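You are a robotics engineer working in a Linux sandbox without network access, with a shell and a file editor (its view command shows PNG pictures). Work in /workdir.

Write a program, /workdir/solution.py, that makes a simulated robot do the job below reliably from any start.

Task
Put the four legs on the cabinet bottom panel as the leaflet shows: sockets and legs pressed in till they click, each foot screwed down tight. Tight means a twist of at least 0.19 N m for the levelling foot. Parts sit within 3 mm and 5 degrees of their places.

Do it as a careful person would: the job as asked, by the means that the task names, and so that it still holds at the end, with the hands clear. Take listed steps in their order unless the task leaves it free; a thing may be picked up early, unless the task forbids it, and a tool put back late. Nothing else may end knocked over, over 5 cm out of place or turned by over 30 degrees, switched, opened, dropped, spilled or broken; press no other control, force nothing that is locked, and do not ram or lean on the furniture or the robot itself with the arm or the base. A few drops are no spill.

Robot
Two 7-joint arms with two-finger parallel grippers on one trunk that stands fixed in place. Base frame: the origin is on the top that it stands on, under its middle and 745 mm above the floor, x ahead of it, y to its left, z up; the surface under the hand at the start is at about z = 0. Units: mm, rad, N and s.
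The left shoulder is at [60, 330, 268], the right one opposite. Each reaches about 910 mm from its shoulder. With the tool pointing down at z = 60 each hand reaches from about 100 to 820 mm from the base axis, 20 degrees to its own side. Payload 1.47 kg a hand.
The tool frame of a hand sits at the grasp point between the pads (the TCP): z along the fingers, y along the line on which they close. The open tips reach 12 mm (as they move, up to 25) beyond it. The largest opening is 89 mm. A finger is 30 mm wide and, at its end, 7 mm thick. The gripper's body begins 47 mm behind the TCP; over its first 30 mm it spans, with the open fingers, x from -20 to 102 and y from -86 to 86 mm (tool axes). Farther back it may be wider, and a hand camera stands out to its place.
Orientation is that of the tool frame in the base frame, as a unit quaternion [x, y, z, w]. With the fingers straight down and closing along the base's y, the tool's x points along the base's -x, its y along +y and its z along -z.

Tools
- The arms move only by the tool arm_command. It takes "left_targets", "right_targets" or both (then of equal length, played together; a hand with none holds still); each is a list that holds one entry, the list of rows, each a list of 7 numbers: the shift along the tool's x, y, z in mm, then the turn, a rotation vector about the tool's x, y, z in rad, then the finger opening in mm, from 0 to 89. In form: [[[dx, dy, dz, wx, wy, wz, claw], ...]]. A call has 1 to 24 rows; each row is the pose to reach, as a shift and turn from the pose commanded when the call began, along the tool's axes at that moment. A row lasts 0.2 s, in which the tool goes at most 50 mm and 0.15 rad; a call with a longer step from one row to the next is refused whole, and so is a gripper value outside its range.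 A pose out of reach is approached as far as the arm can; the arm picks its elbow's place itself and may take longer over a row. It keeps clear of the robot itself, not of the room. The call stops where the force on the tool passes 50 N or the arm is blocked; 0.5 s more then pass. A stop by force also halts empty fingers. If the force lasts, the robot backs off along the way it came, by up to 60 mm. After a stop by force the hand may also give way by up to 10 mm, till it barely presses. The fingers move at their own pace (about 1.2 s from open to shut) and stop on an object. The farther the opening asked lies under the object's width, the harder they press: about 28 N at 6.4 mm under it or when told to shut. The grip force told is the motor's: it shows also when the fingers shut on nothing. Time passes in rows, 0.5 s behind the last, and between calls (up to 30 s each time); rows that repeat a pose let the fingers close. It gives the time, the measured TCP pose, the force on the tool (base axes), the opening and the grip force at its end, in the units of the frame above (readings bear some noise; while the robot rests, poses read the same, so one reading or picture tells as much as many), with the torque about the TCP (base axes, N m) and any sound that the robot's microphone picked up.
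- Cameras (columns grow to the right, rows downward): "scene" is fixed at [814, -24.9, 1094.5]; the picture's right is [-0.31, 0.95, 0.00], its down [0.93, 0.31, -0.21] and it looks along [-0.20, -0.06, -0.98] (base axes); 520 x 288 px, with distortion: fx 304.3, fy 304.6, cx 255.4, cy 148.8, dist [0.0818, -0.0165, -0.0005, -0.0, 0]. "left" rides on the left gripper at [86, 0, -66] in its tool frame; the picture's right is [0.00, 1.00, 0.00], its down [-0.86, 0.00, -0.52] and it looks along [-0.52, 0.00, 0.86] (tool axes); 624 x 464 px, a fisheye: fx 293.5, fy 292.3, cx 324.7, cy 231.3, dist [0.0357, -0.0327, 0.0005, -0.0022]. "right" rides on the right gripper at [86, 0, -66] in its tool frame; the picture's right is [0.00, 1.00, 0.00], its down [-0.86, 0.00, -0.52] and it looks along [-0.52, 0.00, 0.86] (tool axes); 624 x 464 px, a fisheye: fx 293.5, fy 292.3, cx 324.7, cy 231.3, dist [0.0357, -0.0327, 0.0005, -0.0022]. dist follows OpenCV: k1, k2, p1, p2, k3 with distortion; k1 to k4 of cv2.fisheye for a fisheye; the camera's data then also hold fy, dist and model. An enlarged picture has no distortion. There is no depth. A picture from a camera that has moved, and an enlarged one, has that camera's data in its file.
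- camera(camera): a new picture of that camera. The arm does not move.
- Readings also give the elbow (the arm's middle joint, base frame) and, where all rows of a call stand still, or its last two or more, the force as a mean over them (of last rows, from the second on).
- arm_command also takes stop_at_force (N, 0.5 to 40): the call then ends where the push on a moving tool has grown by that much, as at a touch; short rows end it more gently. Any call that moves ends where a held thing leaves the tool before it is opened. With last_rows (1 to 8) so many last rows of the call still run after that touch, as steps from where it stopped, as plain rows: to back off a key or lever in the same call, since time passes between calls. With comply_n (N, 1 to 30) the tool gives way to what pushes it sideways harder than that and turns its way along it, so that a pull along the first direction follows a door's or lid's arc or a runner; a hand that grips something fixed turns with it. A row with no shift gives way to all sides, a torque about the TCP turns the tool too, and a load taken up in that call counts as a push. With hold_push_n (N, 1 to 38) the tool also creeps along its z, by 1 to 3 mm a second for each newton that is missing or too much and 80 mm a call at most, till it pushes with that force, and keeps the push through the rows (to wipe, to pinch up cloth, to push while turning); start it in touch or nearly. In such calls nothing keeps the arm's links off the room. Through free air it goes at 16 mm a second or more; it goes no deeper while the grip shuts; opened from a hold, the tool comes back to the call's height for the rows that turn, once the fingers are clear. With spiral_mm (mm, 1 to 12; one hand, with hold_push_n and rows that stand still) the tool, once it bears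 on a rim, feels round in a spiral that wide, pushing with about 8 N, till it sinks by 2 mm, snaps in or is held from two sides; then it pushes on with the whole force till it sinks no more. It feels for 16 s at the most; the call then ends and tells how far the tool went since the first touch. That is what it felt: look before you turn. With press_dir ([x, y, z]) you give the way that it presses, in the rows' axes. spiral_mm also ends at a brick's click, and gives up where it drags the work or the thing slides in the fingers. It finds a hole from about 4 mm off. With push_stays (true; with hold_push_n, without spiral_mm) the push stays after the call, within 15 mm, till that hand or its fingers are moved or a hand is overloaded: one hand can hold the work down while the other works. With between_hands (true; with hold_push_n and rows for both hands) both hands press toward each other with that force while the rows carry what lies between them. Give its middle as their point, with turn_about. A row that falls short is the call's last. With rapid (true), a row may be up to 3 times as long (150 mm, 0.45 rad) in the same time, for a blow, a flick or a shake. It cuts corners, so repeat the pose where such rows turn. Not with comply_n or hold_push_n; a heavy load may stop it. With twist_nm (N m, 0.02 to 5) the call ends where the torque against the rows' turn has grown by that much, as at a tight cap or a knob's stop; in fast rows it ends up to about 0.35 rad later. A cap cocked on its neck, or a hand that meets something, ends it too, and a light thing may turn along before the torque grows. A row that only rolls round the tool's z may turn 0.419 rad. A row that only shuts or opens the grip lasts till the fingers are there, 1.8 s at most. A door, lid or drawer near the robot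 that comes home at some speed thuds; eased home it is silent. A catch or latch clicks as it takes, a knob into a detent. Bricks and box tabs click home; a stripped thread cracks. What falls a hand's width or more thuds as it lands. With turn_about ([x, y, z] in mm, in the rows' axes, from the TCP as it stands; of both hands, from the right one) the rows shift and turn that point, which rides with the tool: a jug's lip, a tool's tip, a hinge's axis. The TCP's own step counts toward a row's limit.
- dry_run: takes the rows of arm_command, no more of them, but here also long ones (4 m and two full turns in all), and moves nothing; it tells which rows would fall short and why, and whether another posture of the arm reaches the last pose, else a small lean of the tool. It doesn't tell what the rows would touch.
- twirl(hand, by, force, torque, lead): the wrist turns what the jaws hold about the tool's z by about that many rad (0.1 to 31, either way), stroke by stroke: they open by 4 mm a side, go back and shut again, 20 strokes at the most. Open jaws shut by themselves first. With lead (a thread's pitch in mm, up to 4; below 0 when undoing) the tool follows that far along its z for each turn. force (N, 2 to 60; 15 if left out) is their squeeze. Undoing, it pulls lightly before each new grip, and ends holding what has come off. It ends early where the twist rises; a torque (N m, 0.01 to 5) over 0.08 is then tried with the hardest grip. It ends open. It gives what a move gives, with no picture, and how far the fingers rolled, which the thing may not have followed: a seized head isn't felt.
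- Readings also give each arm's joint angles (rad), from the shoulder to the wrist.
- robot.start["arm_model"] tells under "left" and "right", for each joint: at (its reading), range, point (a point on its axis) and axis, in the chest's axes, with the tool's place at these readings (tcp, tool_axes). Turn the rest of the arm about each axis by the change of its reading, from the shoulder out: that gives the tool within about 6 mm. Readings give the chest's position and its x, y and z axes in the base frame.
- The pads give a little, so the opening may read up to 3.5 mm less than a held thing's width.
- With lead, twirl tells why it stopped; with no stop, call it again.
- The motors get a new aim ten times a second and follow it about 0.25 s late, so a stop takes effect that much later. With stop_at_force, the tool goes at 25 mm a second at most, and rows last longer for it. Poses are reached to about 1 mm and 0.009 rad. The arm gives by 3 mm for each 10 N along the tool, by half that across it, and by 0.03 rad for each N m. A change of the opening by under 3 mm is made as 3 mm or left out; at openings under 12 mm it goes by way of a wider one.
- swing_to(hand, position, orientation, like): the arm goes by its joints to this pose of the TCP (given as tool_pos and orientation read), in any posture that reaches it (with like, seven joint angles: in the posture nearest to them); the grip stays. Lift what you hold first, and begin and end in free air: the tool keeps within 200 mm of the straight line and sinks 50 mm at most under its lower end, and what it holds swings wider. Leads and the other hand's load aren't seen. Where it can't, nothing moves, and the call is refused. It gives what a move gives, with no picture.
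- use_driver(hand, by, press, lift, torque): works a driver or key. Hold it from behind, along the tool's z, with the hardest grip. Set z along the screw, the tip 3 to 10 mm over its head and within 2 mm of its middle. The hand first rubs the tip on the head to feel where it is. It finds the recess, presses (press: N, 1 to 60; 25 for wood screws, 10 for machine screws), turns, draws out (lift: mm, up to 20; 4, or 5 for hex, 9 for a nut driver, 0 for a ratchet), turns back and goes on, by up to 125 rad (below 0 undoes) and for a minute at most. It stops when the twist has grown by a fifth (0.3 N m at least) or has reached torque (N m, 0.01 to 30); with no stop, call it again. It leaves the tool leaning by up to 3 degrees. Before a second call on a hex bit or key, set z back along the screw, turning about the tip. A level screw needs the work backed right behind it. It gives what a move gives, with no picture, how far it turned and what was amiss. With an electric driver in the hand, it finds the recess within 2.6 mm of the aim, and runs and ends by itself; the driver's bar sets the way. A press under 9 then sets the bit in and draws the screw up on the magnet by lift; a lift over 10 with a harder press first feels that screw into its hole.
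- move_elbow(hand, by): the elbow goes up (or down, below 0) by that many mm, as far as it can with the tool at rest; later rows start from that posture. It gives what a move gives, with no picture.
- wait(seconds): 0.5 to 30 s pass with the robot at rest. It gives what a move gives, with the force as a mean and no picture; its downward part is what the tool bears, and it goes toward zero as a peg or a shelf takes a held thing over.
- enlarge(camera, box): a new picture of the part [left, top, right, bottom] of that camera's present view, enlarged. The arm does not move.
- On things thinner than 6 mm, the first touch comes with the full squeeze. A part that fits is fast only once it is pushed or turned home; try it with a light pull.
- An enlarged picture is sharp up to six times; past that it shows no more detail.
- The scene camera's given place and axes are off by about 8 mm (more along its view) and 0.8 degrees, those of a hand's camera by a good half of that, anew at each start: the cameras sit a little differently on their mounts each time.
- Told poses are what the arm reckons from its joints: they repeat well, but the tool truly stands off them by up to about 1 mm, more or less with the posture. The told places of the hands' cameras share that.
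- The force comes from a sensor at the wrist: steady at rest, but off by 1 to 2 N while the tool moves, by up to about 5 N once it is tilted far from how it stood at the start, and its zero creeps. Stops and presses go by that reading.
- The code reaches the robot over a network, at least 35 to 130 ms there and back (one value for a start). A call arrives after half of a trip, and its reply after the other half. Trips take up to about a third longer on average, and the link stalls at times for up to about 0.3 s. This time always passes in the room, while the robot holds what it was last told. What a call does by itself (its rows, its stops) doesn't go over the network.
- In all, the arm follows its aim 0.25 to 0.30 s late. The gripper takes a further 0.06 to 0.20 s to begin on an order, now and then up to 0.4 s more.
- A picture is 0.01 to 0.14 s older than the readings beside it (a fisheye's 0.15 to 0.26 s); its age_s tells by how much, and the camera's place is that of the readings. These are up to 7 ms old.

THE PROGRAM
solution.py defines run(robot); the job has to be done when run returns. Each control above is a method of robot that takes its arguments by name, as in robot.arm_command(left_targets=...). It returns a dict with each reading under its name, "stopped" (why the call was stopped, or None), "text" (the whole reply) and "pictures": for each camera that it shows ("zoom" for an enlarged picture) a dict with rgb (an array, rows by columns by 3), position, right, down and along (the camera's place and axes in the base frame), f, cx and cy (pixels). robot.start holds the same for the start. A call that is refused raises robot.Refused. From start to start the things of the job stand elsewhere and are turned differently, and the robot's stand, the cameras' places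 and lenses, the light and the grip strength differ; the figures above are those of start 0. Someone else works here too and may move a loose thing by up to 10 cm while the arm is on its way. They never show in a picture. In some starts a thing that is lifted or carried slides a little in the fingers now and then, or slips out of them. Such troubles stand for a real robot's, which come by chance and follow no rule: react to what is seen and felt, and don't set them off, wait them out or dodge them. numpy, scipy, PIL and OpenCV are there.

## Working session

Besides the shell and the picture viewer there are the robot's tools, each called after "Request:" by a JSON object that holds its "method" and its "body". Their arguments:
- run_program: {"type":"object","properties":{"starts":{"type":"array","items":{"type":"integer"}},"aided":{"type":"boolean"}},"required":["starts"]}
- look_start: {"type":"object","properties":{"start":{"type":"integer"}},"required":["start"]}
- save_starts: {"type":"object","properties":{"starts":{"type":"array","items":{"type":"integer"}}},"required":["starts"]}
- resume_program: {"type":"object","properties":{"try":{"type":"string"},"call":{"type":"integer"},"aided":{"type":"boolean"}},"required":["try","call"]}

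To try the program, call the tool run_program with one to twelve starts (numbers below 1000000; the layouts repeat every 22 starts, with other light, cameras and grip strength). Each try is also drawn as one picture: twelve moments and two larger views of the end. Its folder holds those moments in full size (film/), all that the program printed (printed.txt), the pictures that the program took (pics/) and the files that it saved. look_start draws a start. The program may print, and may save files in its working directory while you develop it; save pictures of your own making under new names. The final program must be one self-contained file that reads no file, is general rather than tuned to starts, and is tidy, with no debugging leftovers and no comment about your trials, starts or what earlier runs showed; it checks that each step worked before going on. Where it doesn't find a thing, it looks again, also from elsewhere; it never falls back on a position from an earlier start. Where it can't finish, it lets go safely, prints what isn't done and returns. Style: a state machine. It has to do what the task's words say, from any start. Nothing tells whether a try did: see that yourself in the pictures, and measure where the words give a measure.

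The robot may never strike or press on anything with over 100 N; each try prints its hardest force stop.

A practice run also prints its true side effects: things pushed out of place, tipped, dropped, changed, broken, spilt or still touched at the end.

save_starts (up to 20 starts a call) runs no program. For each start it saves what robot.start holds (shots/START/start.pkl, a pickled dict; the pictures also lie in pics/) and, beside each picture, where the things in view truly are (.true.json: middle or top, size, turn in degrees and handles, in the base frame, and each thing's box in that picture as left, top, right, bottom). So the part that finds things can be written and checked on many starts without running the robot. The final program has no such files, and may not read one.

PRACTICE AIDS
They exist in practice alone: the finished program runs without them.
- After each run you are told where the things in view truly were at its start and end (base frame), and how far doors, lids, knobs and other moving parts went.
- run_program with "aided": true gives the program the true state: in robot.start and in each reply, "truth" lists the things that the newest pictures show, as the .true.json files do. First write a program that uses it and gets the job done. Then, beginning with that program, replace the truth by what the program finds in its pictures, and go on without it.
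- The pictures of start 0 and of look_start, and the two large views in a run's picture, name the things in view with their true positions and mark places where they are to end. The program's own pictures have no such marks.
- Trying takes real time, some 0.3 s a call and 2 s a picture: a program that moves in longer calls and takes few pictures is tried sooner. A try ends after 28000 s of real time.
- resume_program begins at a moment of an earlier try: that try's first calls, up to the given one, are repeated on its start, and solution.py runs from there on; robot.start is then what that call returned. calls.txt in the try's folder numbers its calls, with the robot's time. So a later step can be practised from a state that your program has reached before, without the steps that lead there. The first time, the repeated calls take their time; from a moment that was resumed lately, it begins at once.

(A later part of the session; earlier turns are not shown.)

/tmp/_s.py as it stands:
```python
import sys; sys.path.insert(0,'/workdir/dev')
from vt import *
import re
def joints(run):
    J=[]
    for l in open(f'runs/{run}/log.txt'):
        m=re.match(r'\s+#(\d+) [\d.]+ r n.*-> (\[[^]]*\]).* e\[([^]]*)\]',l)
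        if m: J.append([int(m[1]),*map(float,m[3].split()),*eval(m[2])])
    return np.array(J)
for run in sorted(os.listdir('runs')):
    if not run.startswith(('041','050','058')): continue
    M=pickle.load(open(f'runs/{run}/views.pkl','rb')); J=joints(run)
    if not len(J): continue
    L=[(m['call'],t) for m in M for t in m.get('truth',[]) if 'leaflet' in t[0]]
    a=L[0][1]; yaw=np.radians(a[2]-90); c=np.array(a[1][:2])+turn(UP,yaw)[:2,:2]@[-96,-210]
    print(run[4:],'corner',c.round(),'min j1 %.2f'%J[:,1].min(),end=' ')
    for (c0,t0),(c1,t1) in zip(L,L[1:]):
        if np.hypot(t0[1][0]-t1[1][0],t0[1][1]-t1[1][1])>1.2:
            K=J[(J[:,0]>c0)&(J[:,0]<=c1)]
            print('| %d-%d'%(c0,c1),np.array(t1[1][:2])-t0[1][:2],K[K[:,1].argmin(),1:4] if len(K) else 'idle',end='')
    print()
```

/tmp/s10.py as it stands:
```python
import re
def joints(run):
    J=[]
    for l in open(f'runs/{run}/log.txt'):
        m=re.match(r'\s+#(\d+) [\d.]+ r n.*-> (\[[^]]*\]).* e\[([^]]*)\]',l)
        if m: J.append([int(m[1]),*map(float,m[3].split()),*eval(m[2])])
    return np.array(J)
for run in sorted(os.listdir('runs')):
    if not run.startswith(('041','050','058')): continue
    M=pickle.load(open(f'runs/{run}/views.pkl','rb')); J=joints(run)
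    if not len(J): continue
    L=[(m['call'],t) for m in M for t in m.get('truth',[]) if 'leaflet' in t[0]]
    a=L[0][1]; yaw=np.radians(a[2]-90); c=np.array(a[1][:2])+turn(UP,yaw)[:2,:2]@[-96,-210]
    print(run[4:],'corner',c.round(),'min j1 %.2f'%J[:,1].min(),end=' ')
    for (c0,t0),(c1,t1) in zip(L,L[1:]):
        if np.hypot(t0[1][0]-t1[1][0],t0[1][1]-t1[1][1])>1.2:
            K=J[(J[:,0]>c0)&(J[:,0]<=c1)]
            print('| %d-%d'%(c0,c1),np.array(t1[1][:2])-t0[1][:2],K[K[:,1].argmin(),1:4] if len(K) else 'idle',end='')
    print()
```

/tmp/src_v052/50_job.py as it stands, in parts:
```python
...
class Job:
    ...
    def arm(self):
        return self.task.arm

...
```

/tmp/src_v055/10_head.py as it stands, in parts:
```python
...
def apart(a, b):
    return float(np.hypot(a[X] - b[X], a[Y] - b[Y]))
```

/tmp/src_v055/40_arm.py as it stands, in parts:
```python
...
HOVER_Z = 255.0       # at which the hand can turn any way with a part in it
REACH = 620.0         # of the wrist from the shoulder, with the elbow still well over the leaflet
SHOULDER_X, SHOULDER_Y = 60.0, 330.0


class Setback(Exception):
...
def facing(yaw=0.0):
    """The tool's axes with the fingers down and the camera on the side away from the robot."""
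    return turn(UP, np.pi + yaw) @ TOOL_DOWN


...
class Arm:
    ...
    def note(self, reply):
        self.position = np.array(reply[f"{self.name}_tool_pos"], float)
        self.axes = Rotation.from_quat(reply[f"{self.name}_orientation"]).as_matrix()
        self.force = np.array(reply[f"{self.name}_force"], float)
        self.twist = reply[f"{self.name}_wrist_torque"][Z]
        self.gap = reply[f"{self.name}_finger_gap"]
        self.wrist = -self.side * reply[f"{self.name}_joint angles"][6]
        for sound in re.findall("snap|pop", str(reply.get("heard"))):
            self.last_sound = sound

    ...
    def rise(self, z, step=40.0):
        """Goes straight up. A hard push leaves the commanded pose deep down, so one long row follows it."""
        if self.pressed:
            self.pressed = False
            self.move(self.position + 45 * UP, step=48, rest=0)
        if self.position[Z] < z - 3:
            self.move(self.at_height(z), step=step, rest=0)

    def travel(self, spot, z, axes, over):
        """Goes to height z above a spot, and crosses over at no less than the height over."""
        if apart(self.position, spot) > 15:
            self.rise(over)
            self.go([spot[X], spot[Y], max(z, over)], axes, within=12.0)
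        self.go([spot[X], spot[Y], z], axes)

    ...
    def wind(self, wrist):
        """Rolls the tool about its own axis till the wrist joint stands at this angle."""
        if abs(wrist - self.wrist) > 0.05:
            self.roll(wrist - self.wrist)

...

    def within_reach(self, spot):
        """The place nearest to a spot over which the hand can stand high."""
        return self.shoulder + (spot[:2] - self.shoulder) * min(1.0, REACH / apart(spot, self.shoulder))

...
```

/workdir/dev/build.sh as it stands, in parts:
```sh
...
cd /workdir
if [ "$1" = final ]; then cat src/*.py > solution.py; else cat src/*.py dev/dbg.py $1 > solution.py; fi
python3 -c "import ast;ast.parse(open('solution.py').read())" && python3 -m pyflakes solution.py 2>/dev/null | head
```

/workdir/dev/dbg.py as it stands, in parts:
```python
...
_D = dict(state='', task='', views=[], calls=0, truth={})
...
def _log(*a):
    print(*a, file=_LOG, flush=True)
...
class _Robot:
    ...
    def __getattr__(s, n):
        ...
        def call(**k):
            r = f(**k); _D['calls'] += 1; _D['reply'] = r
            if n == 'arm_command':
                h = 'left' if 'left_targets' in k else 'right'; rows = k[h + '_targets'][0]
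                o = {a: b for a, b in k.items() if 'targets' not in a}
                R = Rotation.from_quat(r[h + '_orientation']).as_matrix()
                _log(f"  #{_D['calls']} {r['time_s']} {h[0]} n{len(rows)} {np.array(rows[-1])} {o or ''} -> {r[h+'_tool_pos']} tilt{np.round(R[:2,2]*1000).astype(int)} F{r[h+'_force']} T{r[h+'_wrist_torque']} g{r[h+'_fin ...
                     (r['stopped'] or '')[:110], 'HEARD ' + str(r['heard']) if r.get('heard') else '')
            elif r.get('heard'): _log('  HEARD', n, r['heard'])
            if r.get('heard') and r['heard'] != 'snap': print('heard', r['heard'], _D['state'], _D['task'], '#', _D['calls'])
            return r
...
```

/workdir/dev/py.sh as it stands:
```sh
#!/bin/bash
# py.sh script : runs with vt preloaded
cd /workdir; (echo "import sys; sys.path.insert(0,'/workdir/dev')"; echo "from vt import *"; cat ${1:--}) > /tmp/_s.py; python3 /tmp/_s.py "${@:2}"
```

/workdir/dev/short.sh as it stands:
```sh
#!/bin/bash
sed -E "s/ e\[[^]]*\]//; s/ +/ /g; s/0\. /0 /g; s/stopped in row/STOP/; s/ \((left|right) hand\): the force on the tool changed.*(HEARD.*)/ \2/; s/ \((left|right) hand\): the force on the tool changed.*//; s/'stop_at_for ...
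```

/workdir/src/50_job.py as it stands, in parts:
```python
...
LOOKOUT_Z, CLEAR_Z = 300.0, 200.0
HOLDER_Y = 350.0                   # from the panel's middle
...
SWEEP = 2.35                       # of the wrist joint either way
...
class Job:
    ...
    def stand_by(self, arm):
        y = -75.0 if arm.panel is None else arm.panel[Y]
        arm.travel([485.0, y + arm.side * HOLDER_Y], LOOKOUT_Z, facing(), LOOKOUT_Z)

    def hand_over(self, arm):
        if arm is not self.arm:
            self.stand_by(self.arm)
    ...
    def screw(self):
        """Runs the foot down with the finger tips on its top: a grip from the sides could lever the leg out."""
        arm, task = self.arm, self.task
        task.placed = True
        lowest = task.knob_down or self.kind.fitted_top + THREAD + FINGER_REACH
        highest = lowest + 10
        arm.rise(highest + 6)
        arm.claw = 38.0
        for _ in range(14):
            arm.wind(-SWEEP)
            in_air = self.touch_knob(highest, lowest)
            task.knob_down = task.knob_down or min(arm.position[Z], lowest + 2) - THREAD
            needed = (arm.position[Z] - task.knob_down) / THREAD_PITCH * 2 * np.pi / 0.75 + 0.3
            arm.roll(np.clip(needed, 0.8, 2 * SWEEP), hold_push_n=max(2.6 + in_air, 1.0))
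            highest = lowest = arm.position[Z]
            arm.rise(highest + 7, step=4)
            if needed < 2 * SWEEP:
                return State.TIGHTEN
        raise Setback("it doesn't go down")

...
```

```bash
cd /workdir; grep -n "HEARD" runs/058_start107/log.txt | sed -E 's/^([0-9]+):\s+(#[0-9]+).*(HEARD.*)/\2 \3/' | tr '\n' ' '; echo; grep -n "HEARD" runs/058_start106/log.txt | sed -E 's/^([0-9]+):\s+(#[0-9]+).*(HEARD.*)/\2 \3/' | tr '\n' ' '; echo;  awk '/^PRESS_LEG the far right/{on=1} /^PLAN/{on=0} on' runs/058_start107/log.txt | dev/short.sh 190 | head; awk '/^SET_FOOT the far left/{on=1} /^TIGHTEN/{on=0} on' runs/058_start106/log.txt | grep "push\|look\|SET_F" | dev/short.sh 170; awk '/^SET_FOOT the near right/{on=1} /^TIGHTEN/{on=0} on' runs/058_start106/log.txt | grep "push\|look\|SET_F" | dev/short.sh 170
```

```text
#74 HEARD snap #100 HEARD snap #124 HEARD snap #147 HEARD snap #174 HEARD snap #196 HEARD snap #218 HEARD snap #241 HEARD snap 
#72 HEARD snap #96 HEARD snap #120 HEARD snap #144 HEARD snap #167 HEARD snap #188 HEARD snap #212 HEARD snap #236 HEARD snap #388 HEARD pop #389 HEARD snap 
PRESS_LEG the far right leg
 #217 266.4 r n15 [-0.12 -0.17 28.91 0 0 0 0 ] {saf: 4} -> [566.2, -295.9, 122.1] tilt[ 4 -2] F[-0.4, 0.9, 1.5] T[0.12, -0.08, 0.01] g34.7 j7 0.06 STOP 15
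 #218 268.9 r n10 [0 0 0 0 0 0 0.] {push: 23} -> [567.1, -296.0, 120.7] tilt[ 8 -2] F[-10.8, 0.8, 24.0] T[0.04, 0.15, 0.01] g34.7 j7 0.06 HEARD snap
 #219 271.1 r n2 [ 0 0 0 0 0 0 54.7] -> [566.3, -295.8, 120.9] tilt[14 0] F[-0.3, 0.0, 0.5] T[-0.02, -0.05, 0.02] g55.0 j7 0.06 
VERIFY the far right leg
 #220 271.9 r n1 [ 0.63 0 -45. 0 0 0 54.7 ] -> [565.3, -296.3, 152.2] tilt[ 2 -6] F[-0.6, -0.1, 0.5] T[0.0, -0.07, 0.01] g55.0 j7 0.07 
 #221 272.8 r n2 [ 0.08 0.23 -38.8 0 0 0 54.7 ] -> [566.1, -296.5, 192.3] tilt[ 4 -6] F[-0.4, 0.2, 1.1] T[-0.04, -0.06, 0.01] g55.0 j7 0.07 
 #222 273.8 r n2 [ -0.42 -0.45 -13.7 0.01 0 0 54.7 ] -> [565.7, -295.3, 205.6] tilt[ 2 -6] F[-0.5, -0.1, 1.0] T[-0.01, -0.07, 0.0] g55.0 j7 0.07 
 #223 look 50 right [('leg', [565.0, -295.0, 79.0], 90.0, 0)]
 locate ['LEG'] [ 564.69 -295.55 130.42] [0.02 0 0 ] moved [-0.94 0.42 -0.58] share 0.73
SET_FOOT the far left foot
 #259 look 60 left [('leg', [564.0, 195.0, 79.0], 90.0, 0), ('foot', [564.0, 195.0, 142.0], 90.0, 0)]
 #264 358.8 l n12 [ 0 0 0 0 0 4.7 38. ] {push: np.float64(4.2)} -> [564.0, 196.5, 181.5] tilt[-1 2] F[0.5, 1.8, 4.5] T[0.02, -0.11, 0.01] g38.4 j7 -2.29 
 #270 370.8 l n12 [ 0 0 0 0 0 4.7 38. ] {push: np.float64(4.2)} -> [563.0, 195.2, 180.1] tilt[-8 0] F[-0.3, 0.1, 2.9] T[0.0, -0.12, 0.01] g38.4 j7 -2.35 
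 #275 381.5 l n12 [ 0 0 0 0 0 4.7 38. ] {push: np.float64(4.0)} -> [563.2, 196.2, 178.8] tilt[-4 -1] F[-0.5, 0.6, 4.5] T[0.03, -0.09, 0.03] g38.4 j7 -2.35 
 #280 392.0 l n12 [ 0 0 0 0 0 4.7 38. ] {push: np.float64(4.1)} -> [563.1, 196.0, 177.6] tilt[-2 1] F[-0.4, 0.2, 3.0] T[0.03, -0.09, 0.0] g38.4 j7 -2.35 
 #285 402.6 l n12 [ 0 0 0 0 0 4.7 38. ] {push: np.float64(4.5)} -> [563.4, 194.5, 176.0] tilt[0 2] F[0.1, 0.0, 3.8] T[-0.01, 0.0, 0.04] g38.4 j7 -2.35 
 #290 413.8 l n12 [ 0 0 0 0 0 4.7 38. ] {push: np.float64(3.9000000000000004)} -> [563.0, 196.4, 175.0] tilt[-8 -2] F[0.0, 0.5, 4.1] T[0.03, -0.06, 0.03] g38.4 j7 -2.36 
 #295 423.9 l n10 [ 0 0 0 0 0 3.65 38. ] {push: np.float64(4.0)} -> [564.0, 196.7, 173.8] tilt[-3 3] F[-0.1, 1.4, 4.4] T[0.01, -0.06, 0.05] g38.4 j7 -1.31 
SET_FOOT the near right foot
 #488 look 88 right [('leg', [405.0, -145.0, 79.0], 90.0, 0), ('foot', [404.0, -145.0, 143.0], 90.0, 0)]
 #494 720.5 r n12 [ 0 0 0 0 0 4.7 38. ] {push: np.float64(2.8000000000000003)} -> [403.4, -145.7, 181.1] tilt[-3 0] F[-0.8, 0.2, 2.6] T[0.05, -0.03, -0.02] g38.4 j7 2.31 
 #499 731.4 r n12 [ 0 0 0 0 0 4.7 38. ] {push: np.float64(2.9)} -> [403.1, -146.6, 179.7] tilt[-3 1] F[-0.4, -0.2, 0.7] T[0.0, -0.05, 0.0] g38.4 j7 2.35 
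 #506 744.8 r n12 [ 0 0 0 0 0 4.7 38. ] {push: np.float64(2.8000000000000003)} -> [403.2, -145.9, 178.3] tilt[-1 2] F[-0.2, -0.2, 1.0] T[0.04, -0.06, -0.01] g38.4 j7 2.36
 #512 757.0 r n12 [ 0 0 0 0 0 4.7 38. ] {push: np.float64(2.8000000000000003)} -> [403.2, -145.7, 176.4] tilt[-2 3] F[-0.5, 0.0, 3.0] T[0.02, -0.05, -0.02] g38.4 j7 2.36 
 #518 769.1 r n12 [ 0 0 0 0 0 4.7 38. ] {push: np.float64(3.0)} -> [403.3, -146.3, 174.9] tilt[-3 1] F[-0.4, -0.2, 1.5] T[0.02, -0.05, 0.01] g38.4 j7 2.36 
 #523 779.8 r n12 [ 0 0 0 0 0 4.7 38. ] {push: np.float64(3.1)} -> [403.0, -145.2, 173.8] tilt[-3 1] F[-0.3, 0.4, 1.5] T[0.06, -0.06, 0.01] g38.4 j7 2.36 
 #528 788.2 r n3 [ 0 0 0 0 0 0.86 38. ] {push: np.float64(3.2)} -> [402.8, -145.5, 173.6] tilt[-1 -2] F[-0.3, -0.4, 3.3] T[0.04, -0.01, 0.03] g38.4 j7 -1.40 
```

```bash
cd /workdir; python3 - <<'E'
p='src/40_arm.py'; s=open(p).read()
s=s.replace('''        self.wrist = -self.side * reply[f"{self.name}_joint angles"][6]
''','''        self.joints = np.array(reply[f"{self.name}_joint angles"], float)
        self.wrist = -self.side * self.joints[6]
''')
s=s.replace('''SHOULDER_X, SHOULDER_Y = 60.0, 330.0
''','''SHOULDER_X, SHOULDER_Y = 60.0, 330.0
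UPPER_ARM_ROLL = -1.1   # of the third joint, with which the shoulder's housing points away from the table
''')
s=s.replace('''    def within_reach(self, spot):''','''    def turn_shoulder_back(self):
        """Turns the shoulder with the tool at rest, so that its housing doesn't brush the leaflet."""
        like = self.joints + (self.joints[2] - UPPER_ARM_ROLL) * np.array([1, 0, -1, 0, 0, 0, 0])
        try:
            self.note(self.robot.swing_to(hand=self.name, position=self.position.tolist(), like=like.tolist(),
                                          orientation=Rotation.from_matrix(self.axes).as_quat().tolist()))
        except self.robot.Refused as refusal:
            print(f"The {self.name} shoulder stays as it is: {refusal}")

    def within_reach(self, spot):''')
open(p,'w').write(s)
p='src/50_job.py'; s=open(p).read()
s=s.replace('''        arm.travel([485.0, y + arm.side * HOLDER_Y], LOOKOUT_Z, facing(), LOOKOUT_Z)
''','''        arm.travel([485.0, y + arm.side * HOLDER_Y], LOOKOUT_Z, facing(), LOOKOUT_Z)
        if arm.name == "right":
            arm.turn_shoulder_back()
''')
open(p,'w').write(s)
p='dev/dbg.py'; s=open(p).read()
s=s.replace('''            elif r.get('heard'): _log(''','''            elif n == 'swing_to': _log(f"  #{_D['calls']} swing", np.array(k['like']), '->', r['right_joint angles'], r['right_tool_pos'], r['right_elbow'], r['stopped'])
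            elif r.get('heard'): _log(''')
open(p,'w').write(s)
E
dev/build.sh
```

```text
(no output)
```

Request:
{"method": "run_program", "body": {"starts": [102,50,43,52], "aided": true}}

```text
start 102: the program ran to its end; ended at 785 s after 549 calls; force stops 0; side effects: none; picture: runs/059_start102/film.png
truly, at the start (base frame, mm): leg socket middle [580.0, -521.0, 31.0], turned 90.0 degrees; cabinet leg middle [390.0, -521.0, 59.0], turned 90.0 degrees; levelling foot middle [485.0, -521.0, 27.0], turned 90.0 degrees; leg socket middle [580.0, -429.0, 31.0], turned 90.0 degrees; cabinet leg middle [390.0, -429.0, 59.0], turned 90.0 degrees; levelling foot middle [485.0, -429.0, 27.0], turned 90.0 degrees; leg socket middle [574.0, 187.0, 31.0], turned 89.0 degrees; cabinet leg middle [384.0, 191.0, 59.0], turned 89.0 degrees; levelling foot middle [479.0, 189.0, 27.0], turned 89.0 degrees; leg socket middle [576.0, 279.0, 31.0], turned 89.0 degrees; cabinet leg middle [386.0, 283.0, 59.0], turned 89.0 degrees; levelling foot middle [481.0, 281.0, 27.0], turned 89.0 degrees; cabinet base leaflet middle [179.0, -33.0, 133.0], turned 87.0 degrees; cabinet bottom panel middle [485.0, -125.0, 9.0], turned 90.0 degrees; leg holder middle [480.0, 235.0, 11.0], turned 89.0 degrees; leg holder middle [485.0, -475.0, 11.0], turned 90.0 degrees
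truly, at the end (base frame, mm): leg socket middle [405.0, -295.0, 27.0], turned 90.0 degrees; cabinet leg middle [405.0, -295.0, 79.0], turned 90.0 degrees; levelling foot middle [405.0, -295.0, 129.0], turned 100.0 degrees; leg socket middle [565.0, -295.0, 27.0], turned 90.0 degrees; cabinet leg middle [565.0, -295.0, 79.0], turned 90.0 degrees; levelling foot middle [565.0, -295.0, 129.0], turned 98.0 degrees; leg socket middle [565.0, 44.0, 27.0], turned 90.0 degrees; cabinet leg middle [565.0, 45.0, 79.0], turned 90.0 degrees; levelling foot middle [565.0, 45.0, 129.0], turned 101.0 degrees; leg socket middle [405.0, 45.0, 27.0], turned 90.0 degrees; cabinet leg middle [405.0, 45.0, 79.0], turned 91.0 degrees; levelling foot middle [405.0, 45.0, 129.0], turned 100.0 degrees; leg holder middle [485.0, -475.0, 11.0], turned 90.0 degrees; leg holder middle [480.0, 235.0, 11.0], turned 89.0 degrees; cabinet base leaflet middle [190.0, -17.0, 133.0], turned 88.0 degrees
truly, parts that move: vice handle turns from 0 (shut) to 4900 (open) degrees: 0 at the start, 0 to 0 on the way, 0 at the end
heard pop tighten the near right foot # 525
calls 549 looks 91

start 50: the program ran to its end; ended at 797 s after 579 calls; force stops 0; side effects: none; picture: runs/059_start50/film.png
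truly, at the start (base frame, mm): leg socket middle [589.0, -478.0, 31.0], turned 96.0 degrees; cabinet leg middle [400.0, -496.0, 59.0], turned 96.0 degrees; levelling foot middle [494.0, -487.0, 27.0], turned 96.0 degrees; leg socket middle [580.0, -386.0, 31.0], turned 96.0 degrees; cabinet leg middle [391.0, -405.0, 59.0], turned 96.0 degrees; levelling foot middle [485.0, -396.0, 27.0], turned 96.0 degrees; leg socket middle [577.0, 233.0, 31.0], turned 87.0 degrees; cabinet leg middle [387.0, 244.0, 59.0], turned 87.0 degrees; levelling foot middle [482.0, 238.0, 27.0], turned 87.0 degrees; leg socket middle [582.0, 325.0, 31.0], turned 87.0 degrees; cabinet leg middle [392.0, 336.0, 59.0], turned 87.0 degrees; levelling foot middle [487.0, 330.0, 27.0], turned 87.0 degrees; cabinet bottom panel middle [485.0, -75.0, 9.0], turned 90.0 degrees; cabinet base leaflet middle [193.0, -24.0, 133.0], turned 81.0 degrees; leg holder middle [490.0, -441.0, 11.0], turned 96.0 degrees; leg holder middle [485.0, 284.0, 11.0], turned 87.0 degrees
truly, at the end (base frame, mm): leg socket middle [405.0, -245.0, 27.0], turned 90.0 degrees; cabinet leg middle [405.0, -245.0, 79.0], turned 86.0 degrees; levelling foot middle [405.0, -245.0, 129.0], turned 98.0 degrees; leg socket middle [565.0, -245.0, 27.0], turned 90.0 degrees; cabinet leg middle [565.0, -245.0, 79.0], turned 90.0 degrees; levelling foot middle [565.0, -245.0, 129.0], turned 99.0 degrees; leg socket middle [565.0, 95.0, 27.0], turned 90.0 degrees; cabinet leg middle [565.0, 95.0, 79.0], turned 90.0 degrees; levelling foot middle [565.0, 95.0, 129.0], turned 100.0 degrees; leg socket middle [405.0, 95.0, 27.0], turned 90.0 degrees; cabinet leg middle [405.0, 95.0, 79.0], turned 90.0 degrees; levelling foot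 middle [405.0, 95.0, 129.0], turned 100.0 degrees; leg holder middle [490.0, -441.0, 11.0], turned 96.0 degrees; leg holder middle [485.0, 284.0, 11.0], turned 87.0 degrees
truly, parts that move: vice handle turns from 0 (shut) to 4900 (open) degrees: 0 at the start, 0 to 0 on the way, 0 at the end
heard pop tighten the near right foot # 556
calls 579 looks 106

start 43: the program ran to its end; ended at 858 s after 587 calls; force stops 0; side effects: none; picture: runs/059_start43/film.png
truly, at the start (base frame, mm): leg socket middle [580.0, -471.0, 31.0], turned 90.0 degrees; cabinet leg middle [390.0, -471.0, 59.0], turned 90.0 degrees; levelling foot middle [485.0, -471.0, 27.0], turned 90.0 degrees; leg socket middle [580.0, -379.0, 31.0], turned 90.0 degrees; cabinet leg middle [390.0, -379.0, 59.0], turned 90.0 degrees; levelling foot middle [485.0, -379.0, 27.0], turned 90.0 degrees; leg socket middle [580.0, 229.0, 31.0], turned 90.0 degrees; cabinet leg middle [390.0, 229.0, 59.0], turned 90.0 degrees; levelling foot middle [485.0, 229.0, 27.0], turned 90.0 degrees; leg socket middle [580.0, 321.0, 31.0], turned 90.0 degrees; cabinet leg middle [390.0, 321.0, 59.0], turned 90.0 degrees; levelling foot middle [485.0, 321.0, 27.0], turned 90.0 degrees; leg holder middle [485.0, 275.0, 11.0], turned 90.0 degrees; cabinet bottom panel middle [485.0, -75.0, 9.0], turned 90.0 degrees; cabinet base leaflet middle [180.0, -43.0, 133.0], turned 85.0 degrees; leg holder middle [485.0, -425.0, 11.0], turned 90.0 degrees
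truly, at the end (base frame, mm): leg socket middle [404.0, -245.0, 27.0], turned 90.0 degrees; cabinet leg middle [404.0, -245.0, 79.0], turned 90.0 degrees; levelling foot middle [404.0, -245.0, 129.0], turned 108.0 degrees; leg socket middle [564.0, -245.0, 27.0], turned 90.0 degrees; cabinet leg middle [564.0, -245.0, 79.0], turned 90.0 degrees; levelling foot middle [564.0, -245.0, 129.0], turned 101.0 degrees; leg socket middle [565.0, 94.0, 27.0], turned 90.0 degrees; cabinet leg middle [565.0, 95.0, 79.0], turned 90.0 degrees; levelling foot middle [565.0, 95.0, 129.0], turned 97.0 degrees; leg socket middle [405.0, 95.0, 27.0], turned 90.0 degrees; cabinet leg middle [405.0, 95.0, 79.0], turned 90.0 degrees; levelling foot middle [405.0, 95.0, 129.0], turned 102.0 degrees; leg holder middle [485.0, -425.0, 11.0], turned 90.0 degrees; leg holder middle [485.0, 275.0, 11.0], turned 90.0 degrees
truly, parts that move: vice handle turns from 0 (shut) to 4900 (open) degrees: 0 at the start, 0 to 0 on the way, 0 at the end
heard thud aim the near right socket # 138
  in aim # 138
At the near right socket: stopped in row 4 (right hand): the held thing left the tool; the commanded pose is now the measured one
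calls 587 looks 103

start 52: the program ran to its end; ended at 787 s after 546 calls; force stops 0; side effects: none; picture: runs/059_start52/film.png
truly, at the start (base frame, mm): leg socket middle [582.0, -595.0, 31.0], turned 84.0 degrees; cabinet leg middle [393.0, -575.0, 59.0], turned 84.0 degrees; levelling foot middle [487.0, -585.0, 27.0], turned 84.0 degrees; leg socket middle [591.0, -504.0, 31.0], turned 84.0 degrees; cabinet leg middle [403.0, -484.0, 59.0], turned 84.0 degrees; levelling foot middle [497.0, -494.0, 27.0], turned 84.0 degrees; leg socket middle [578.0, 134.0, 31.0], turned 86.0 degrees; cabinet leg middle [388.0, 148.0, 59.0], turned 86.0 degrees; levelling foot middle [483.0, 141.0, 27.0], turned 86.0 degrees; leg socket middle [584.0, 226.0, 31.0], turned 86.0 degrees; cabinet leg middle [395.0, 239.0, 59.0], turned 86.0 degrees; levelling foot middle [489.0, 233.0, 27.0], turned 86.0 degrees; cabinet base leaflet middle [196.0, -52.0, 133.0], turned 89.0 degrees; cabinet bottom panel middle [485.0, -175.0, 9.0], turned 90.0 degrees; leg holder middle [486.0, 187.0, 11.0], turned 86.0 degrees; leg holder middle [492.0, -540.0, 11.0], turned 84.0 degrees
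truly, at the end (base frame, mm): leg socket middle [405.0, -345.0, 27.0], turned 90.0 degrees; cabinet leg middle [405.0, -345.0, 79.0], turned 90.0 degrees; levelling foot middle [405.0, -345.0, 129.0], turned 102.0 degrees; leg socket middle [565.0, -345.0, 27.0], turned 90.0 degrees; cabinet leg middle [565.0, -345.0, 79.0], turned 90.0 degrees; levelling foot middle [565.0, -345.0, 129.0], turned 104.0 degrees; leg socket middle [565.0, -6.0, 27.0], turned 90.0 degrees; cabinet leg middle [565.0, -5.0, 79.0], turned 82.0 degrees; levelling foot middle [565.0, -5.0, 129.0], turned 103.0 degrees; leg socket middle [405.0, -5.0, 27.0], turned 90.0 degrees; cabinet leg middle [405.0, -5.0, 79.0], turned 90.0 degrees; levelling foot middle [405.0, -5.0, 129.0], turned 100.0 degrees; leg holder middle [492.0, -540.0, 11.0], turned 84.0 degrees; leg holder middle [486.0, 187.0, 11.0], turned 86.0 degrees; cabinet base leaflet middle [198.0, -53.0, 133.0], turned 89.0 degrees
calls 546 looks 91
```

```bash
cd /workdir; grep swing runs/059_start102/log.txt | cut -c1-220; sed -i "s/('041','050','058')/('059',)/" /tmp/s10.py; dev/py.sh /tmp/s10.py | cut -c1-250; cat > dev/js.sh <<'E'
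#!/bin/bash
grep -E "^\s+#[0-9]+ [0-9.]+ r n" /workdir/runs/$1/log.txt | sed -E 's/^\s+(#[0-9]+) [0-9.]+ r (n[0-9]+).*-> \[([^]]*)\].*j7 ([-0-9.]+) e(\[[^]]*\]).*/\1 \3 w\4 \5/; s/\.[0-9],/ /g; s/\.[0-9] w/ w/; s/ +/ /g' | awk -v a=$2 -v b=$3 '{n=substr($1,2)+0} n>=a&&n<=b' | awk -v k=${4:-1} 'NR%k==0{printf "%s;  ",$0; if(++c%4==0)print ""}'; echo
E
chmod +x dev/js.sh; dev/js.sh 059_start102 0 60; dev/js.sh 059_start102 385 520 4
```

```text
  #5 swing [ 0.92 -0.17 -1.1   1.99 -0.07  1.29 -0.16] -> [0.833, -0.269, -0.942, 1.988, -0.22, 1.314, -0.037] [486.0, -425.7, 300.3] [58.9, -394.0, 559.0] None
  #153 swing [ 0.89 -0.26 -1.1   1.94 -0.24  1.33 -0.13] -> [0.859, -0.239, -1.077, 1.943, -0.216, 1.321, -0.147] [484.8, -474.9, 300.1] [66.0, -393.8, 558.9] None
  #251 swing [ 0.84 -0.17 -1.1   1.94 -0.14  1.31 -0.22] -> [0.771, -0.202, -1.009, 1.939, -0.176, 1.318, -0.185] [485.0, -474.3, 300.4] [69.2, -384.0, 561.1] None
  #549 swing [ 0.79 -0.1  -1.1   1.94 -0.03  1.3  -0.3 ] -> [0.731, -0.192, -0.976, 1.943, -0.162, 1.312, -0.192] [485.0, -474.4, 300.2] [68.9, -380.1, 560.9] None
start102 corner [  72. -238.] min j1 -0.29 | 466-469 [1. 8.] [-0.07  0.14 -0.36]| 469-472 [ 1. 11.] [-0.1   0.3  -0.32]| 481-518 [ 9. -3.] [-0.29 -0.38  0.38]
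start43 corner [  66. -244.] min j1 -0.17 | 533-569 [ 8. -4.] [-0.17 -0.35  0.4 ]
start50 corner [  65. -216.] min j1 -0.22 | 486-497 [2. 0.] [-0.06  0.29 -0.28]| 505-548 [ 9. -2.] [-0.22 -0.39  0.44]
start52 corner [  96. -260.] min j1 -0.38 | 491-531 [ 2. -1.] [-0.38 -0.38  0.32]
#3 355 -294 326 w0.23 [0.35 -0.62 -0.17];  #4 485 -425 300 w-0.16 [0.28 -0.17 -0.46];  #30 484 -134 299 w0.45 [0.98 -0.05 -0.53];  #32 486 -218 199 w0.29 [0.87 -0.08 -0.60];  
#34 487 -287 199 w0.19 [0.89 -0.14 -0.77];  #35 488 -288 130 w0.09 [0.88 0.01 -0.78];  #37 488 -287 260 w0.22 [0.90 -0.21 -0.75];  #38 488 -287 260 w-2.21 [1.31 -0.35 -1.08];  
#39 488 -287 260 w-2.21 [1.31 -0.35 -1.08];  #41 488 -286 260 w-0.88 [1.05 -0.24 -0.87];  #42 488 -286 260 w-0.89 [1.05 -0.24 -0.88];  #44 488 -287 259 w0.72 [0.78 -0.19 -0.64];  
#45 488 -287 260 w0.72 [0.78 -0.19 -0.64];  #47 488 -287 260 w2.33 [0.62 -0.18 -0.49];  #48 488 -287 260 w2.33 [0.63 -0.17 -0.50];  #50 488 -287 260 w0.21 [0.86 -0.20 -0.71];  
#51 488 -287 299 w0.22 [0.85 -0.22 -0.68];  #52 486 -474 300 w-0.18 [0.78 -0.20 -1.02];  
#397 486 -428 48 w-0.55 [0.64 0.33 -0.85];  #402 566 -293 216 w-0.07 [0.90 0.21 -0.89];  #408 565 -293 168 w-0.12 [0.90 0.28 -0.89];  #413 565 -293 197 w-2.29 [0.67 0.19 -0.64];  
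#417 565 -293 190 w-2.19 [0.57 0.18 -0.53];  #421 564 -293 188 w2.42 [0.94 0.25 -0.94];  #425 564 -293 180 w2.40 [0.74 0.22 -0.71];  #429 565 -292 185 w-2.28 [0.35 0.17 -0.30];  
#433 565 -293 185 w-2.27 [0.22 0.17 -0.15];  #437 565 -292 185 w2.38 [0.52 0.19 -0.47];  #441 565 -292 176 w2.37 [0.44 0.18 -0.38];  #445 565 -292 176 w-2.29 [0.05 0.17 0.02];  
#449 565 -292 180 w0.04 [0.21 0.17 -0.14];  #455 564 -294 148 w0.04 [0.20 0.21 -0.14];  #459 564 -294 148 w0.13 [0.21 0.21 -0.15];  #463 564 -293 210 w0.19 [0.22 0.14 -0.15];  
#468 486 -519 123 w-0.47 [-0.07 0.14 -0.36];  #474 486 -521 79 w-0.51 [-0.09 0.23 -0.34];  #480 405 -294 164 w0.12 [0.16 -0.33 -0.06];  #485 405 -294 197 w-2.20 [0.55 -0.42 -0.42];  
#489 405 -294 189 w-2.10 [0.50 -0.40 -0.38];  #493 404 -294 188 w2.33 [-0.26 -0.39 0.34];  #497 404 -294 180 w2.35 [-0.28 -0.38 0.36];  #501 404 -294 180 w-2.08 [0.46 -0.38 -0.34];  
#505 405 -294 182 w-2.08 [0.45 -0.38 -0.33];  #509 405 -295 182 w-2.10 [0.45 -0.38 -0.33];  #513 404 -294 182 w0.83 [-0.04 -0.36 0.13];  #517 405 -294 149 w0.09 [0.08 -0.31 0.02];  
```

```bash
cd /workdir; python3 - <<'E'
p='src/40_arm.py'; s=open(p).read()
old=s[s.index('    def turn_shoulder_back'):s.index('    def within_reach')]
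s=s.replace(old,'')
s=s.replace('''    def travel(self, spot, z, axes, over):
        """Goes to height z above a spot, and crosses over at no less than the height over."""
        if apart(self.position, spot) > 15:
            self.rise(over)
''','''    def turn_shoulder_back(self):
        """Keeps the right shoulder's housing off the leaflet: left to itself, the arm turns it that way."""
        if self.name == "left" or self.holding or self.joints[2] < UPPER_ARM_ROLL / 2:
            return
        self.rise(HOVER_Z)
        like = self.joints + (self.joints[2] - UPPER_ARM_ROLL) * np.array([1, 0, -1, 0, 0, 0, 0])
        try:
            self.note(self.robot.swing_to(hand=self.name, position=self.position.tolist(), like=like.tolist(),
                                          orientation=Rotation.from_matrix(self.axes).as_quat().tolist()))
        except self.robot.Refused as refusal:
            print(f"The right shoulder stays as it is: {refusal}")

    def travel(self, spot, z, axes, over):
        """Goes to height z above a spot, and crosses over at no less than the height over."""
        if apart(self.position, spot) > 15:
            self.rise(over)
            self.turn_shoulder_back()
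''')
s=s.replace('UPPER_ARM_ROLL = -1.1   # of the third joint, with which the shoulder\'s housing points away from the table','UPPER_ARM_ROLL = -1.2   # of the third joint, at which the shoulder\'s housing points away from the leaflet')
open(p,'w').write(s)
p='src/50_job.py'; s=open(p).read()
s=s.replace('''        if arm.name == "right":
            arm.turn_shoulder_back()
''','')
s=s.replace('''        for _ in range(14):
            arm.wind(-SWEEP)
''','''        for _ in range(14):
            arm.turn_shoulder_back()
            arm.wind(-SWEEP)
''')
open(p,'w').write(s)
E
dev/build.sh
```

```text
(no output)
```

Request:
{"method": "run_program", "body": {"starts": [102,50,43,52,55,100], "aided": true}}

```text
start 102: the program ran to its end; ended at 862 s after 620 calls; force stops 0; side effects: none; picture: runs/060_start102/film.png
truly, at the start (base frame, mm): leg socket middle [580.0, -521.0, 31.0], turned 90.0 degrees; cabinet leg middle [390.0, -521.0, 59.0], turned 90.0 degrees; levelling foot middle [485.0, -521.0, 27.0], turned 90.0 degrees; leg socket middle [580.0, -429.0, 31.0], turned 90.0 degrees; cabinet leg middle [390.0, -429.0, 59.0], turned 90.0 degrees; levelling foot middle [485.0, -429.0, 27.0], turned 90.0 degrees; leg socket middle [574.0, 187.0, 31.0], turned 89.0 degrees; cabinet leg middle [384.0, 191.0, 59.0], turned 89.0 degrees; levelling foot middle [479.0, 189.0, 27.0], turned 89.0 degrees; leg socket middle [576.0, 279.0, 31.0], turned 89.0 degrees; cabinet leg middle [386.0, 283.0, 59.0], turned 89.0 degrees; levelling foot middle [481.0, 281.0, 27.0], turned 89.0 degrees; cabinet base leaflet middle [179.0, -33.0, 133.0], turned 87.0 degrees; cabinet bottom panel middle [485.0, -125.0, 9.0], turned 90.0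 degrees; leg holder middle [480.0, 235.0, 11.0], turned 89.0 degrees; leg holder middle [485.0, -475.0, 11.0], turned 90.0 degrees
truly, at the end (base frame, mm): leg socket middle [405.0, -295.0, 27.0], turned 90.0 degrees; cabinet leg middle [405.0, -296.0, 79.0], turned 89.0 degrees; levelling foot middle [405.0, -296.0, 129.0], turned 101.0 degrees; leg socket middle [565.0, -295.0, 27.0], turned 90.0 degrees; cabinet leg middle [565.0, -296.0, 79.0], turned 85.0 degrees; levelling foot middle [565.0, -296.0, 129.0], turned 95.0 degrees; leg socket middle [565.0, 44.0, 27.0], turned 90.0 degrees; cabinet leg middle [565.0, 45.0, 79.0], turned 90.0 degrees; levelling foot middle [565.0, 45.0, 129.0], turned 100.0 degrees; leg socket middle [405.0, 44.0, 27.0], turned 90.0 degrees; cabinet leg middle [405.0, 45.0, 79.0], turned 90.0 degrees; levelling foot middle [405.0, 45.0, 129.0], turned 101.0 degrees; leg holder middle [485.0, -475.0, 11.0], turned 90.0 degrees; leg holder middle [480.0, 235.0, 11.0], turned 89.0 degrees
truly, parts that move: vice handle turns from 0 (shut) to 4900 (open) degrees: 0 at the start, 0 to 0 on the way, 0 at the end
heard pop tighten the far right foot # 458
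heard pop tighten the far right foot # 485
heard pop tighten the near right foot # 579
heard pop tighten the near right foot # 594
calls 620 looks 101

start 50: the program ran to its end; ended at 842 s after 620 calls; force stops 0; side effects: none; picture: runs/060_start50/film.png
truly, at the start (base frame, mm): leg socket middle [589.0, -478.0, 31.0], turned 96.0 degrees; cabinet leg middle [400.0, -496.0, 59.0], turned 96.0 degrees; levelling foot middle [494.0, -487.0, 27.0], turned 96.0 degrees; leg socket middle [580.0, -386.0, 31.0], turned 96.0 degrees; cabinet leg middle [391.0, -405.0, 59.0], turned 96.0 degrees; levelling foot middle [485.0, -396.0, 27.0], turned 96.0 degrees; leg socket middle [577.0, 233.0, 31.0], turned 87.0 degrees; cabinet leg middle [387.0, 244.0, 59.0], turned 87.0 degrees; levelling foot middle [482.0, 238.0, 27.0], turned 87.0 degrees; leg socket middle [582.0, 325.0, 31.0], turned 87.0 degrees; cabinet leg middle [392.0, 336.0, 59.0], turned 87.0 degrees; levelling foot middle [487.0, 330.0, 27.0], turned 87.0 degrees; cabinet bottom panel middle [485.0, -75.0, 9.0], turned 90.0 degrees; cabinet base leaflet middle [193.0, -24.0, 133.0], turned 81.0 degrees; leg holder middle [490.0, -441.0, 11.0], turned 96.0 degrees; leg holder middle [485.0, 284.0, 11.0], turned 87.0 degrees
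truly, at the end (base frame, mm): leg socket middle [405.0, -245.0, 27.0], turned 90.0 degrees; cabinet leg middle [405.0, -245.0, 79.0], turned 88.0 degrees; levelling foot middle [405.0, -245.0, 129.0], turned 99.0 degrees; leg socket middle [565.0, -245.0, 27.0], turned 90.0 degrees; cabinet leg middle [565.0, -245.0, 79.0], turned 90.0 degrees; levelling foot middle [565.0, -245.0, 129.0], turned 99.0 degrees; leg socket middle [565.0, 94.0, 27.0], turned 90.0 degrees; cabinet leg middle [565.0, 95.0, 79.0], turned 87.0 degrees; levelling foot middle [565.0, 95.0, 129.0], turned 95.0 degrees; leg socket middle [405.0, 95.0, 27.0], turned 90.0 degrees; cabinet leg middle [405.0, 95.0, 79.0], turned 90.0 degrees; levelling foot middle [405.0, 95.0, 129.0], turned 102.0 degrees; leg holder middle [490.0, -442.0, 11.0], turned 96.0 degrees; leg holder middle [485.0, 284.0, 11.0], turned 87.0 degrees
truly, parts that move: vice handle turns from 0 (shut) to 4900 (open) degrees: 0 at the start, 0 to 0 on the way, 0 at the end
heard pop tighten the far left foot # 312
  in set_foot # 496
At the near right foot: its stud doesn't go in
  in set_foot # 504
At the near right foot: its stud doesn't go in
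  in set_foot # 512
At the near right foot: its stud doesn't go in
  in set_foot # 520
At the near right foot: its stud doesn't go in
heard pop tighten the near right foot # 596
calls 620 looks 106

start 43: the program ran to its end; ended at 889 s after 629 calls; force stops 0; side effects: none; picture: runs/060_start43/film.png
truly, at the start (base frame, mm): leg socket middle [580.0, -471.0, 31.0], turned 90.0 degrees; cabinet leg middle [390.0, -471.0, 59.0], turned 90.0 degrees; levelling foot middle [485.0, -471.0, 27.0], turned 90.0 degrees; leg socket middle [580.0, -379.0, 31.0], turned 90.0 degrees; cabinet leg middle [390.0, -379.0, 59.0], turned 90.0 degrees; levelling foot middle [485.0, -379.0, 27.0], turned 90.0 degrees; leg socket middle [580.0, 229.0, 31.0], turned 90.0 degrees; cabinet leg middle [390.0, 229.0, 59.0], turned 90.0 degrees; levelling foot middle [485.0, 229.0, 27.0], turned 90.0 degrees; leg socket middle [580.0, 321.0, 31.0], turned 90.0 degrees; cabinet leg middle [390.0, 321.0, 59.0], turned 90.0 degrees; levelling foot middle [485.0, 321.0, 27.0], turned 90.0 degrees; leg holder middle [485.0, 275.0, 11.0], turned 90.0 degrees; cabinet bottom panel middle [485.0, -75.0, 9.0], turned 90.0 degrees; cabinet base leaflet middle [180.0, -43.0, 133.0], turned 85.0 degrees; leg holder middle [485.0, -425.0, 11.0], turned 90.0 degrees
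truly, at the end (base frame, mm): leg socket middle [405.0, -244.0, 27.0], turned 90.0 degrees; cabinet leg middle [405.0, -244.0, 79.0], turned 90.0 degrees; levelling foot middle [405.0, -244.0, 129.0], turned 99.0 degrees; leg socket middle [565.0, -244.0, 27.0], turned 90.0 degrees; cabinet leg middle [565.0, -244.0, 79.0], turned 79.0 degrees; levelling foot middle [565.0, -244.0, 129.0], turned 88.0 degrees; leg socket middle [565.0, 95.0, 27.0], turned 90.0 degrees; cabinet leg middle [565.0, 95.0, 79.0], turned 90.0 degrees; levelling foot middle [565.0, 95.0, 129.0], turned 102.0 degrees; leg socket middle [405.0, 95.0, 27.0], turned 90.0 degrees; cabinet leg middle [404.0, 95.0, 79.0], turned 87.0 degrees; levelling foot middle [404.0, 95.0, 129.0], turned 97.0 degrees; leg holder middle [485.0, 275.0, 11.0], turned 90.0 degrees; leg holder middle [485.0, -425.0, 11.0], turned 90.0 degrees
truly, parts that move: vice handle turns from 0 (shut) to 4900 (open) degrees: 0 at the start, 0 to 0 on the way, 0 at the end
heard pop tighten the near left foot # 389
heard pop tighten the near right foot # 606
calls 629 looks 109

start 52: the program ran to its end; ended at 812 s after 563 calls; force stops 0; side effects: none; picture: runs/060_start52/film.png
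truly, at the start (base frame, mm): leg socket middle [582.0, -595.0, 31.0], turned 84.0 degrees; cabinet leg middle [393.0, -575.0, 59.0], turned 84.0 degrees; levelling foot middle [487.0, -585.0, 27.0], turned 84.0 degrees; leg socket middle [591.0, -504.0, 31.0], turned 84.0 degrees; cabinet leg middle [403.0, -484.0, 59.0], turned 84.0 degrees; levelling foot middle [497.0, -494.0, 27.0], turned 84.0 degrees; leg socket middle [578.0, 134.0, 31.0], turned 86.0 degrees; cabinet leg middle [388.0, 148.0, 59.0], turned 86.0 degrees; levelling foot middle [483.0, 141.0, 27.0], turned 86.0 degrees; leg socket middle [584.0, 226.0, 31.0], turned 86.0 degrees; cabinet leg middle [395.0, 239.0, 59.0], turned 86.0 degrees; levelling foot middle [489.0, 233.0, 27.0], turned 86.0 degrees; cabinet base leaflet middle [196.0, -52.0, 133.0], turned 89.0 degrees; cabinet bottom panel middle [485.0, -175.0, 9.0], turned 90.0 degrees; leg holder middle [486.0, 187.0, 11.0], turned 86.0 degrees; leg holder middle [492.0, -540.0, 11.0], turned 84.0 degrees
truly, at the end (base frame, mm): leg socket middle [405.0, -345.0, 27.0], turned 90.0 degrees; cabinet leg middle [405.0, -345.0, 79.0], turned 82.0 degrees; levelling foot middle [405.0, -345.0, 129.0], turned 101.0 degrees; leg socket middle [565.0, -345.0, 27.0], turned 90.0 degrees; cabinet leg middle [565.0, -346.0, 79.0], turned 97.0 degrees; levelling foot middle [565.0, -346.0, 129.0], turned 101.0 degrees; leg socket middle [566.0, -6.0, 27.0], turned 90.0 degrees; cabinet leg middle [566.0, -6.0, 79.0], turned 91.0 degrees; levelling foot middle [566.0, -6.0, 129.0], turned 98.0 degrees; leg socket middle [406.0, -6.0, 27.0], turned 90.0 degrees; cabinet leg middle [406.0, -5.0, 79.0], turned 90.0 degrees; levelling foot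 middle [406.0, -5.0, 129.0], turned 101.0 degrees; leg holder middle [492.0, -540.0, 11.0], turned 84.0 degrees; leg holder middle [486.0, 187.0, 11.0], turned 86.0 degrees; cabinet base leaflet middle [196.0, -52.0, 133.0], turned 89.0 degrees
calls 563 looks 92

start 55: the program ran to its end; ended at 787 s after 542 calls; force stops 0; side effects: none; picture: runs/060_start55/film.png
truly, at the start (base frame, mm): leg socket middle [580.0, -371.0, 31.0], turned 90.0 degrees; cabinet leg middle [390.0, -371.0, 59.0], turned 90.0 degrees; levelling foot middle [485.0, -371.0, 27.0], turned 90.0 degrees; leg socket middle [580.0, -279.0, 31.0], turned 90.0 degrees; cabinet leg middle [390.0, -279.0, 59.0], turned 90.0 degrees; levelling foot middle [485.0, -279.0, 27.0], turned 90.0 degrees; leg socket middle [558.0, 332.0, 31.0], turned 85.0 degrees; cabinet leg middle [369.0, 347.0, 59.0], turned 85.0 degrees; levelling foot middle [464.0, 339.0, 27.0], turned 85.0 degrees; leg socket middle [566.0, 423.0, 31.0], turned 85.0 degrees; cabinet leg middle [376.0, 439.0, 59.0], turned 85.0 degrees; levelling foot middle [471.0, 431.0, 27.0], turned 85.0 degrees; leg holder middle [467.0, 385.0, 11.0], turned 85.0 degrees; cabinet base leaflet middle [190.0, -16.0, 133.0], turned 80.0 degrees; cabinet bottom panel middle [485.0, 25.0, 9.0], turned 90.0 degrees; leg holder middle [485.0, -325.0, 11.0], turned 90.0 degrees
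truly, at the end (base frame, mm): leg socket middle [404.0, -145.0, 27.0], turned 90.0 degrees; cabinet leg middle [404.0, -145.0, 79.0], turned 90.0 degrees; levelling foot middle [404.0, -145.0, 129.0], turned 101.0 degrees; leg socket middle [564.0, -145.0, 27.0], turned 90.0 degrees; cabinet leg middle [564.0, -145.0, 79.0], turned 90.0 degrees; levelling foot middle [564.0, -145.0, 129.0], turned 99.0 degrees; leg socket middle [565.0, 195.0, 27.0], turned 90.0 degrees; cabinet leg middle [565.0, 195.0, 79.0], turned 90.0 degrees; levelling foot middle [565.0, 195.0, 129.0], turned 101.0 degrees; leg socket middle [405.0, 195.0, 27.0], turned 90.0 degrees; cabinet leg middle [405.0, 195.0, 79.0], turned 90.0 degrees; levelling foot middle [405.0, 195.0, 129.0], turned 100.0 degrees; leg holder middle [467.0, 385.0, 11.0], turned 85.0 degrees; leg holder middle [485.0, -325.0, 11.0], turned 90.0 degrees
calls 542 looks 91

start 100: the program ran to its end; ended at 807 s after 583 calls; force stops 0; side effects: none; picture: runs/060_start100/film.png
truly, at the start (base frame, mm): leg socket middle [580.0, -471.0, 31.0], turned 90.0 degrees; cabinet leg middle [390.0, -471.0, 59.0], turned 90.0 degrees; levelling foot middle [485.0, -471.0, 27.0], turned 90.0 degrees; leg socket middle [580.0, -379.0, 31.0], turned 90.0 degrees; cabinet leg middle [390.0, -379.0, 59.0], turned 90.0 degrees; levelling foot middle [485.0, -379.0, 27.0], turned 90.0 degrees; leg socket middle [578.0, 233.0, 31.0], turned 86.0 degrees; cabinet leg middle [389.0, 246.0, 59.0], turned 86.0 degrees; levelling foot middle [483.0, 240.0, 27.0], turned 86.0 degrees; leg socket middle [585.0, 325.0, 31.0], turned 86.0 degrees; cabinet leg middle [395.0, 338.0, 59.0], turned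 86.0 degrees; levelling foot middle [490.0, 332.0, 27.0], turned 86.0 degrees; cabinet base leaflet middle [233.0, -185.0, 133.0], turned 91.0 degrees; cabinet bottom panel middle [485.0, -75.0, 9.0], turned 90.0 degrees; leg holder middle [485.0, -425.0, 11.0], turned 90.0 degrees; leg holder middle [487.0, 286.0, 11.0], turned 86.0 degrees
truly, at the end (base frame, mm): leg socket middle [405.0, -245.0, 27.0], turned 90.0 degrees; cabinet leg middle [405.0, -245.0, 79.0], turned 78.0 degrees; levelling foot middle [405.0, -245.0, 129.0], turned 88.0 degrees; leg socket middle [565.0, -245.0, 27.0], turned 90.0 degrees; cabinet leg middle [565.0, -245.0, 79.0], turned 90.0 degrees; levelling foot middle [565.0, -245.0, 129.0], turned 101.0 degrees; leg socket middle [565.0, 95.0, 27.0], turned 90.0 degrees; cabinet leg middle [565.0, 95.0, 79.0], turned 90.0 degrees; levelling foot middle [565.0, 95.0, 129.0], turned 101.0 degrees; leg socket middle [405.0, 95.0, 27.0], turned 90.0 degrees; cabinet leg middle [405.0, 95.0, 79.0], turned 90.0 degrees; levelling foot middle [405.0, 95.0, 129.0], turned 100.0 degrees; leg holder middle [487.0, 286.0, 11.0], turned 86.0 degrees; leg holder middle [485.0, -425.0, 11.0], turned 90.0 degrees; cabinet base leaflet middle [233.0, -185.0, 133.0], turned 91.0 degrees
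heard pop tighten the far right foot # 447
calls 583 looks 95
```

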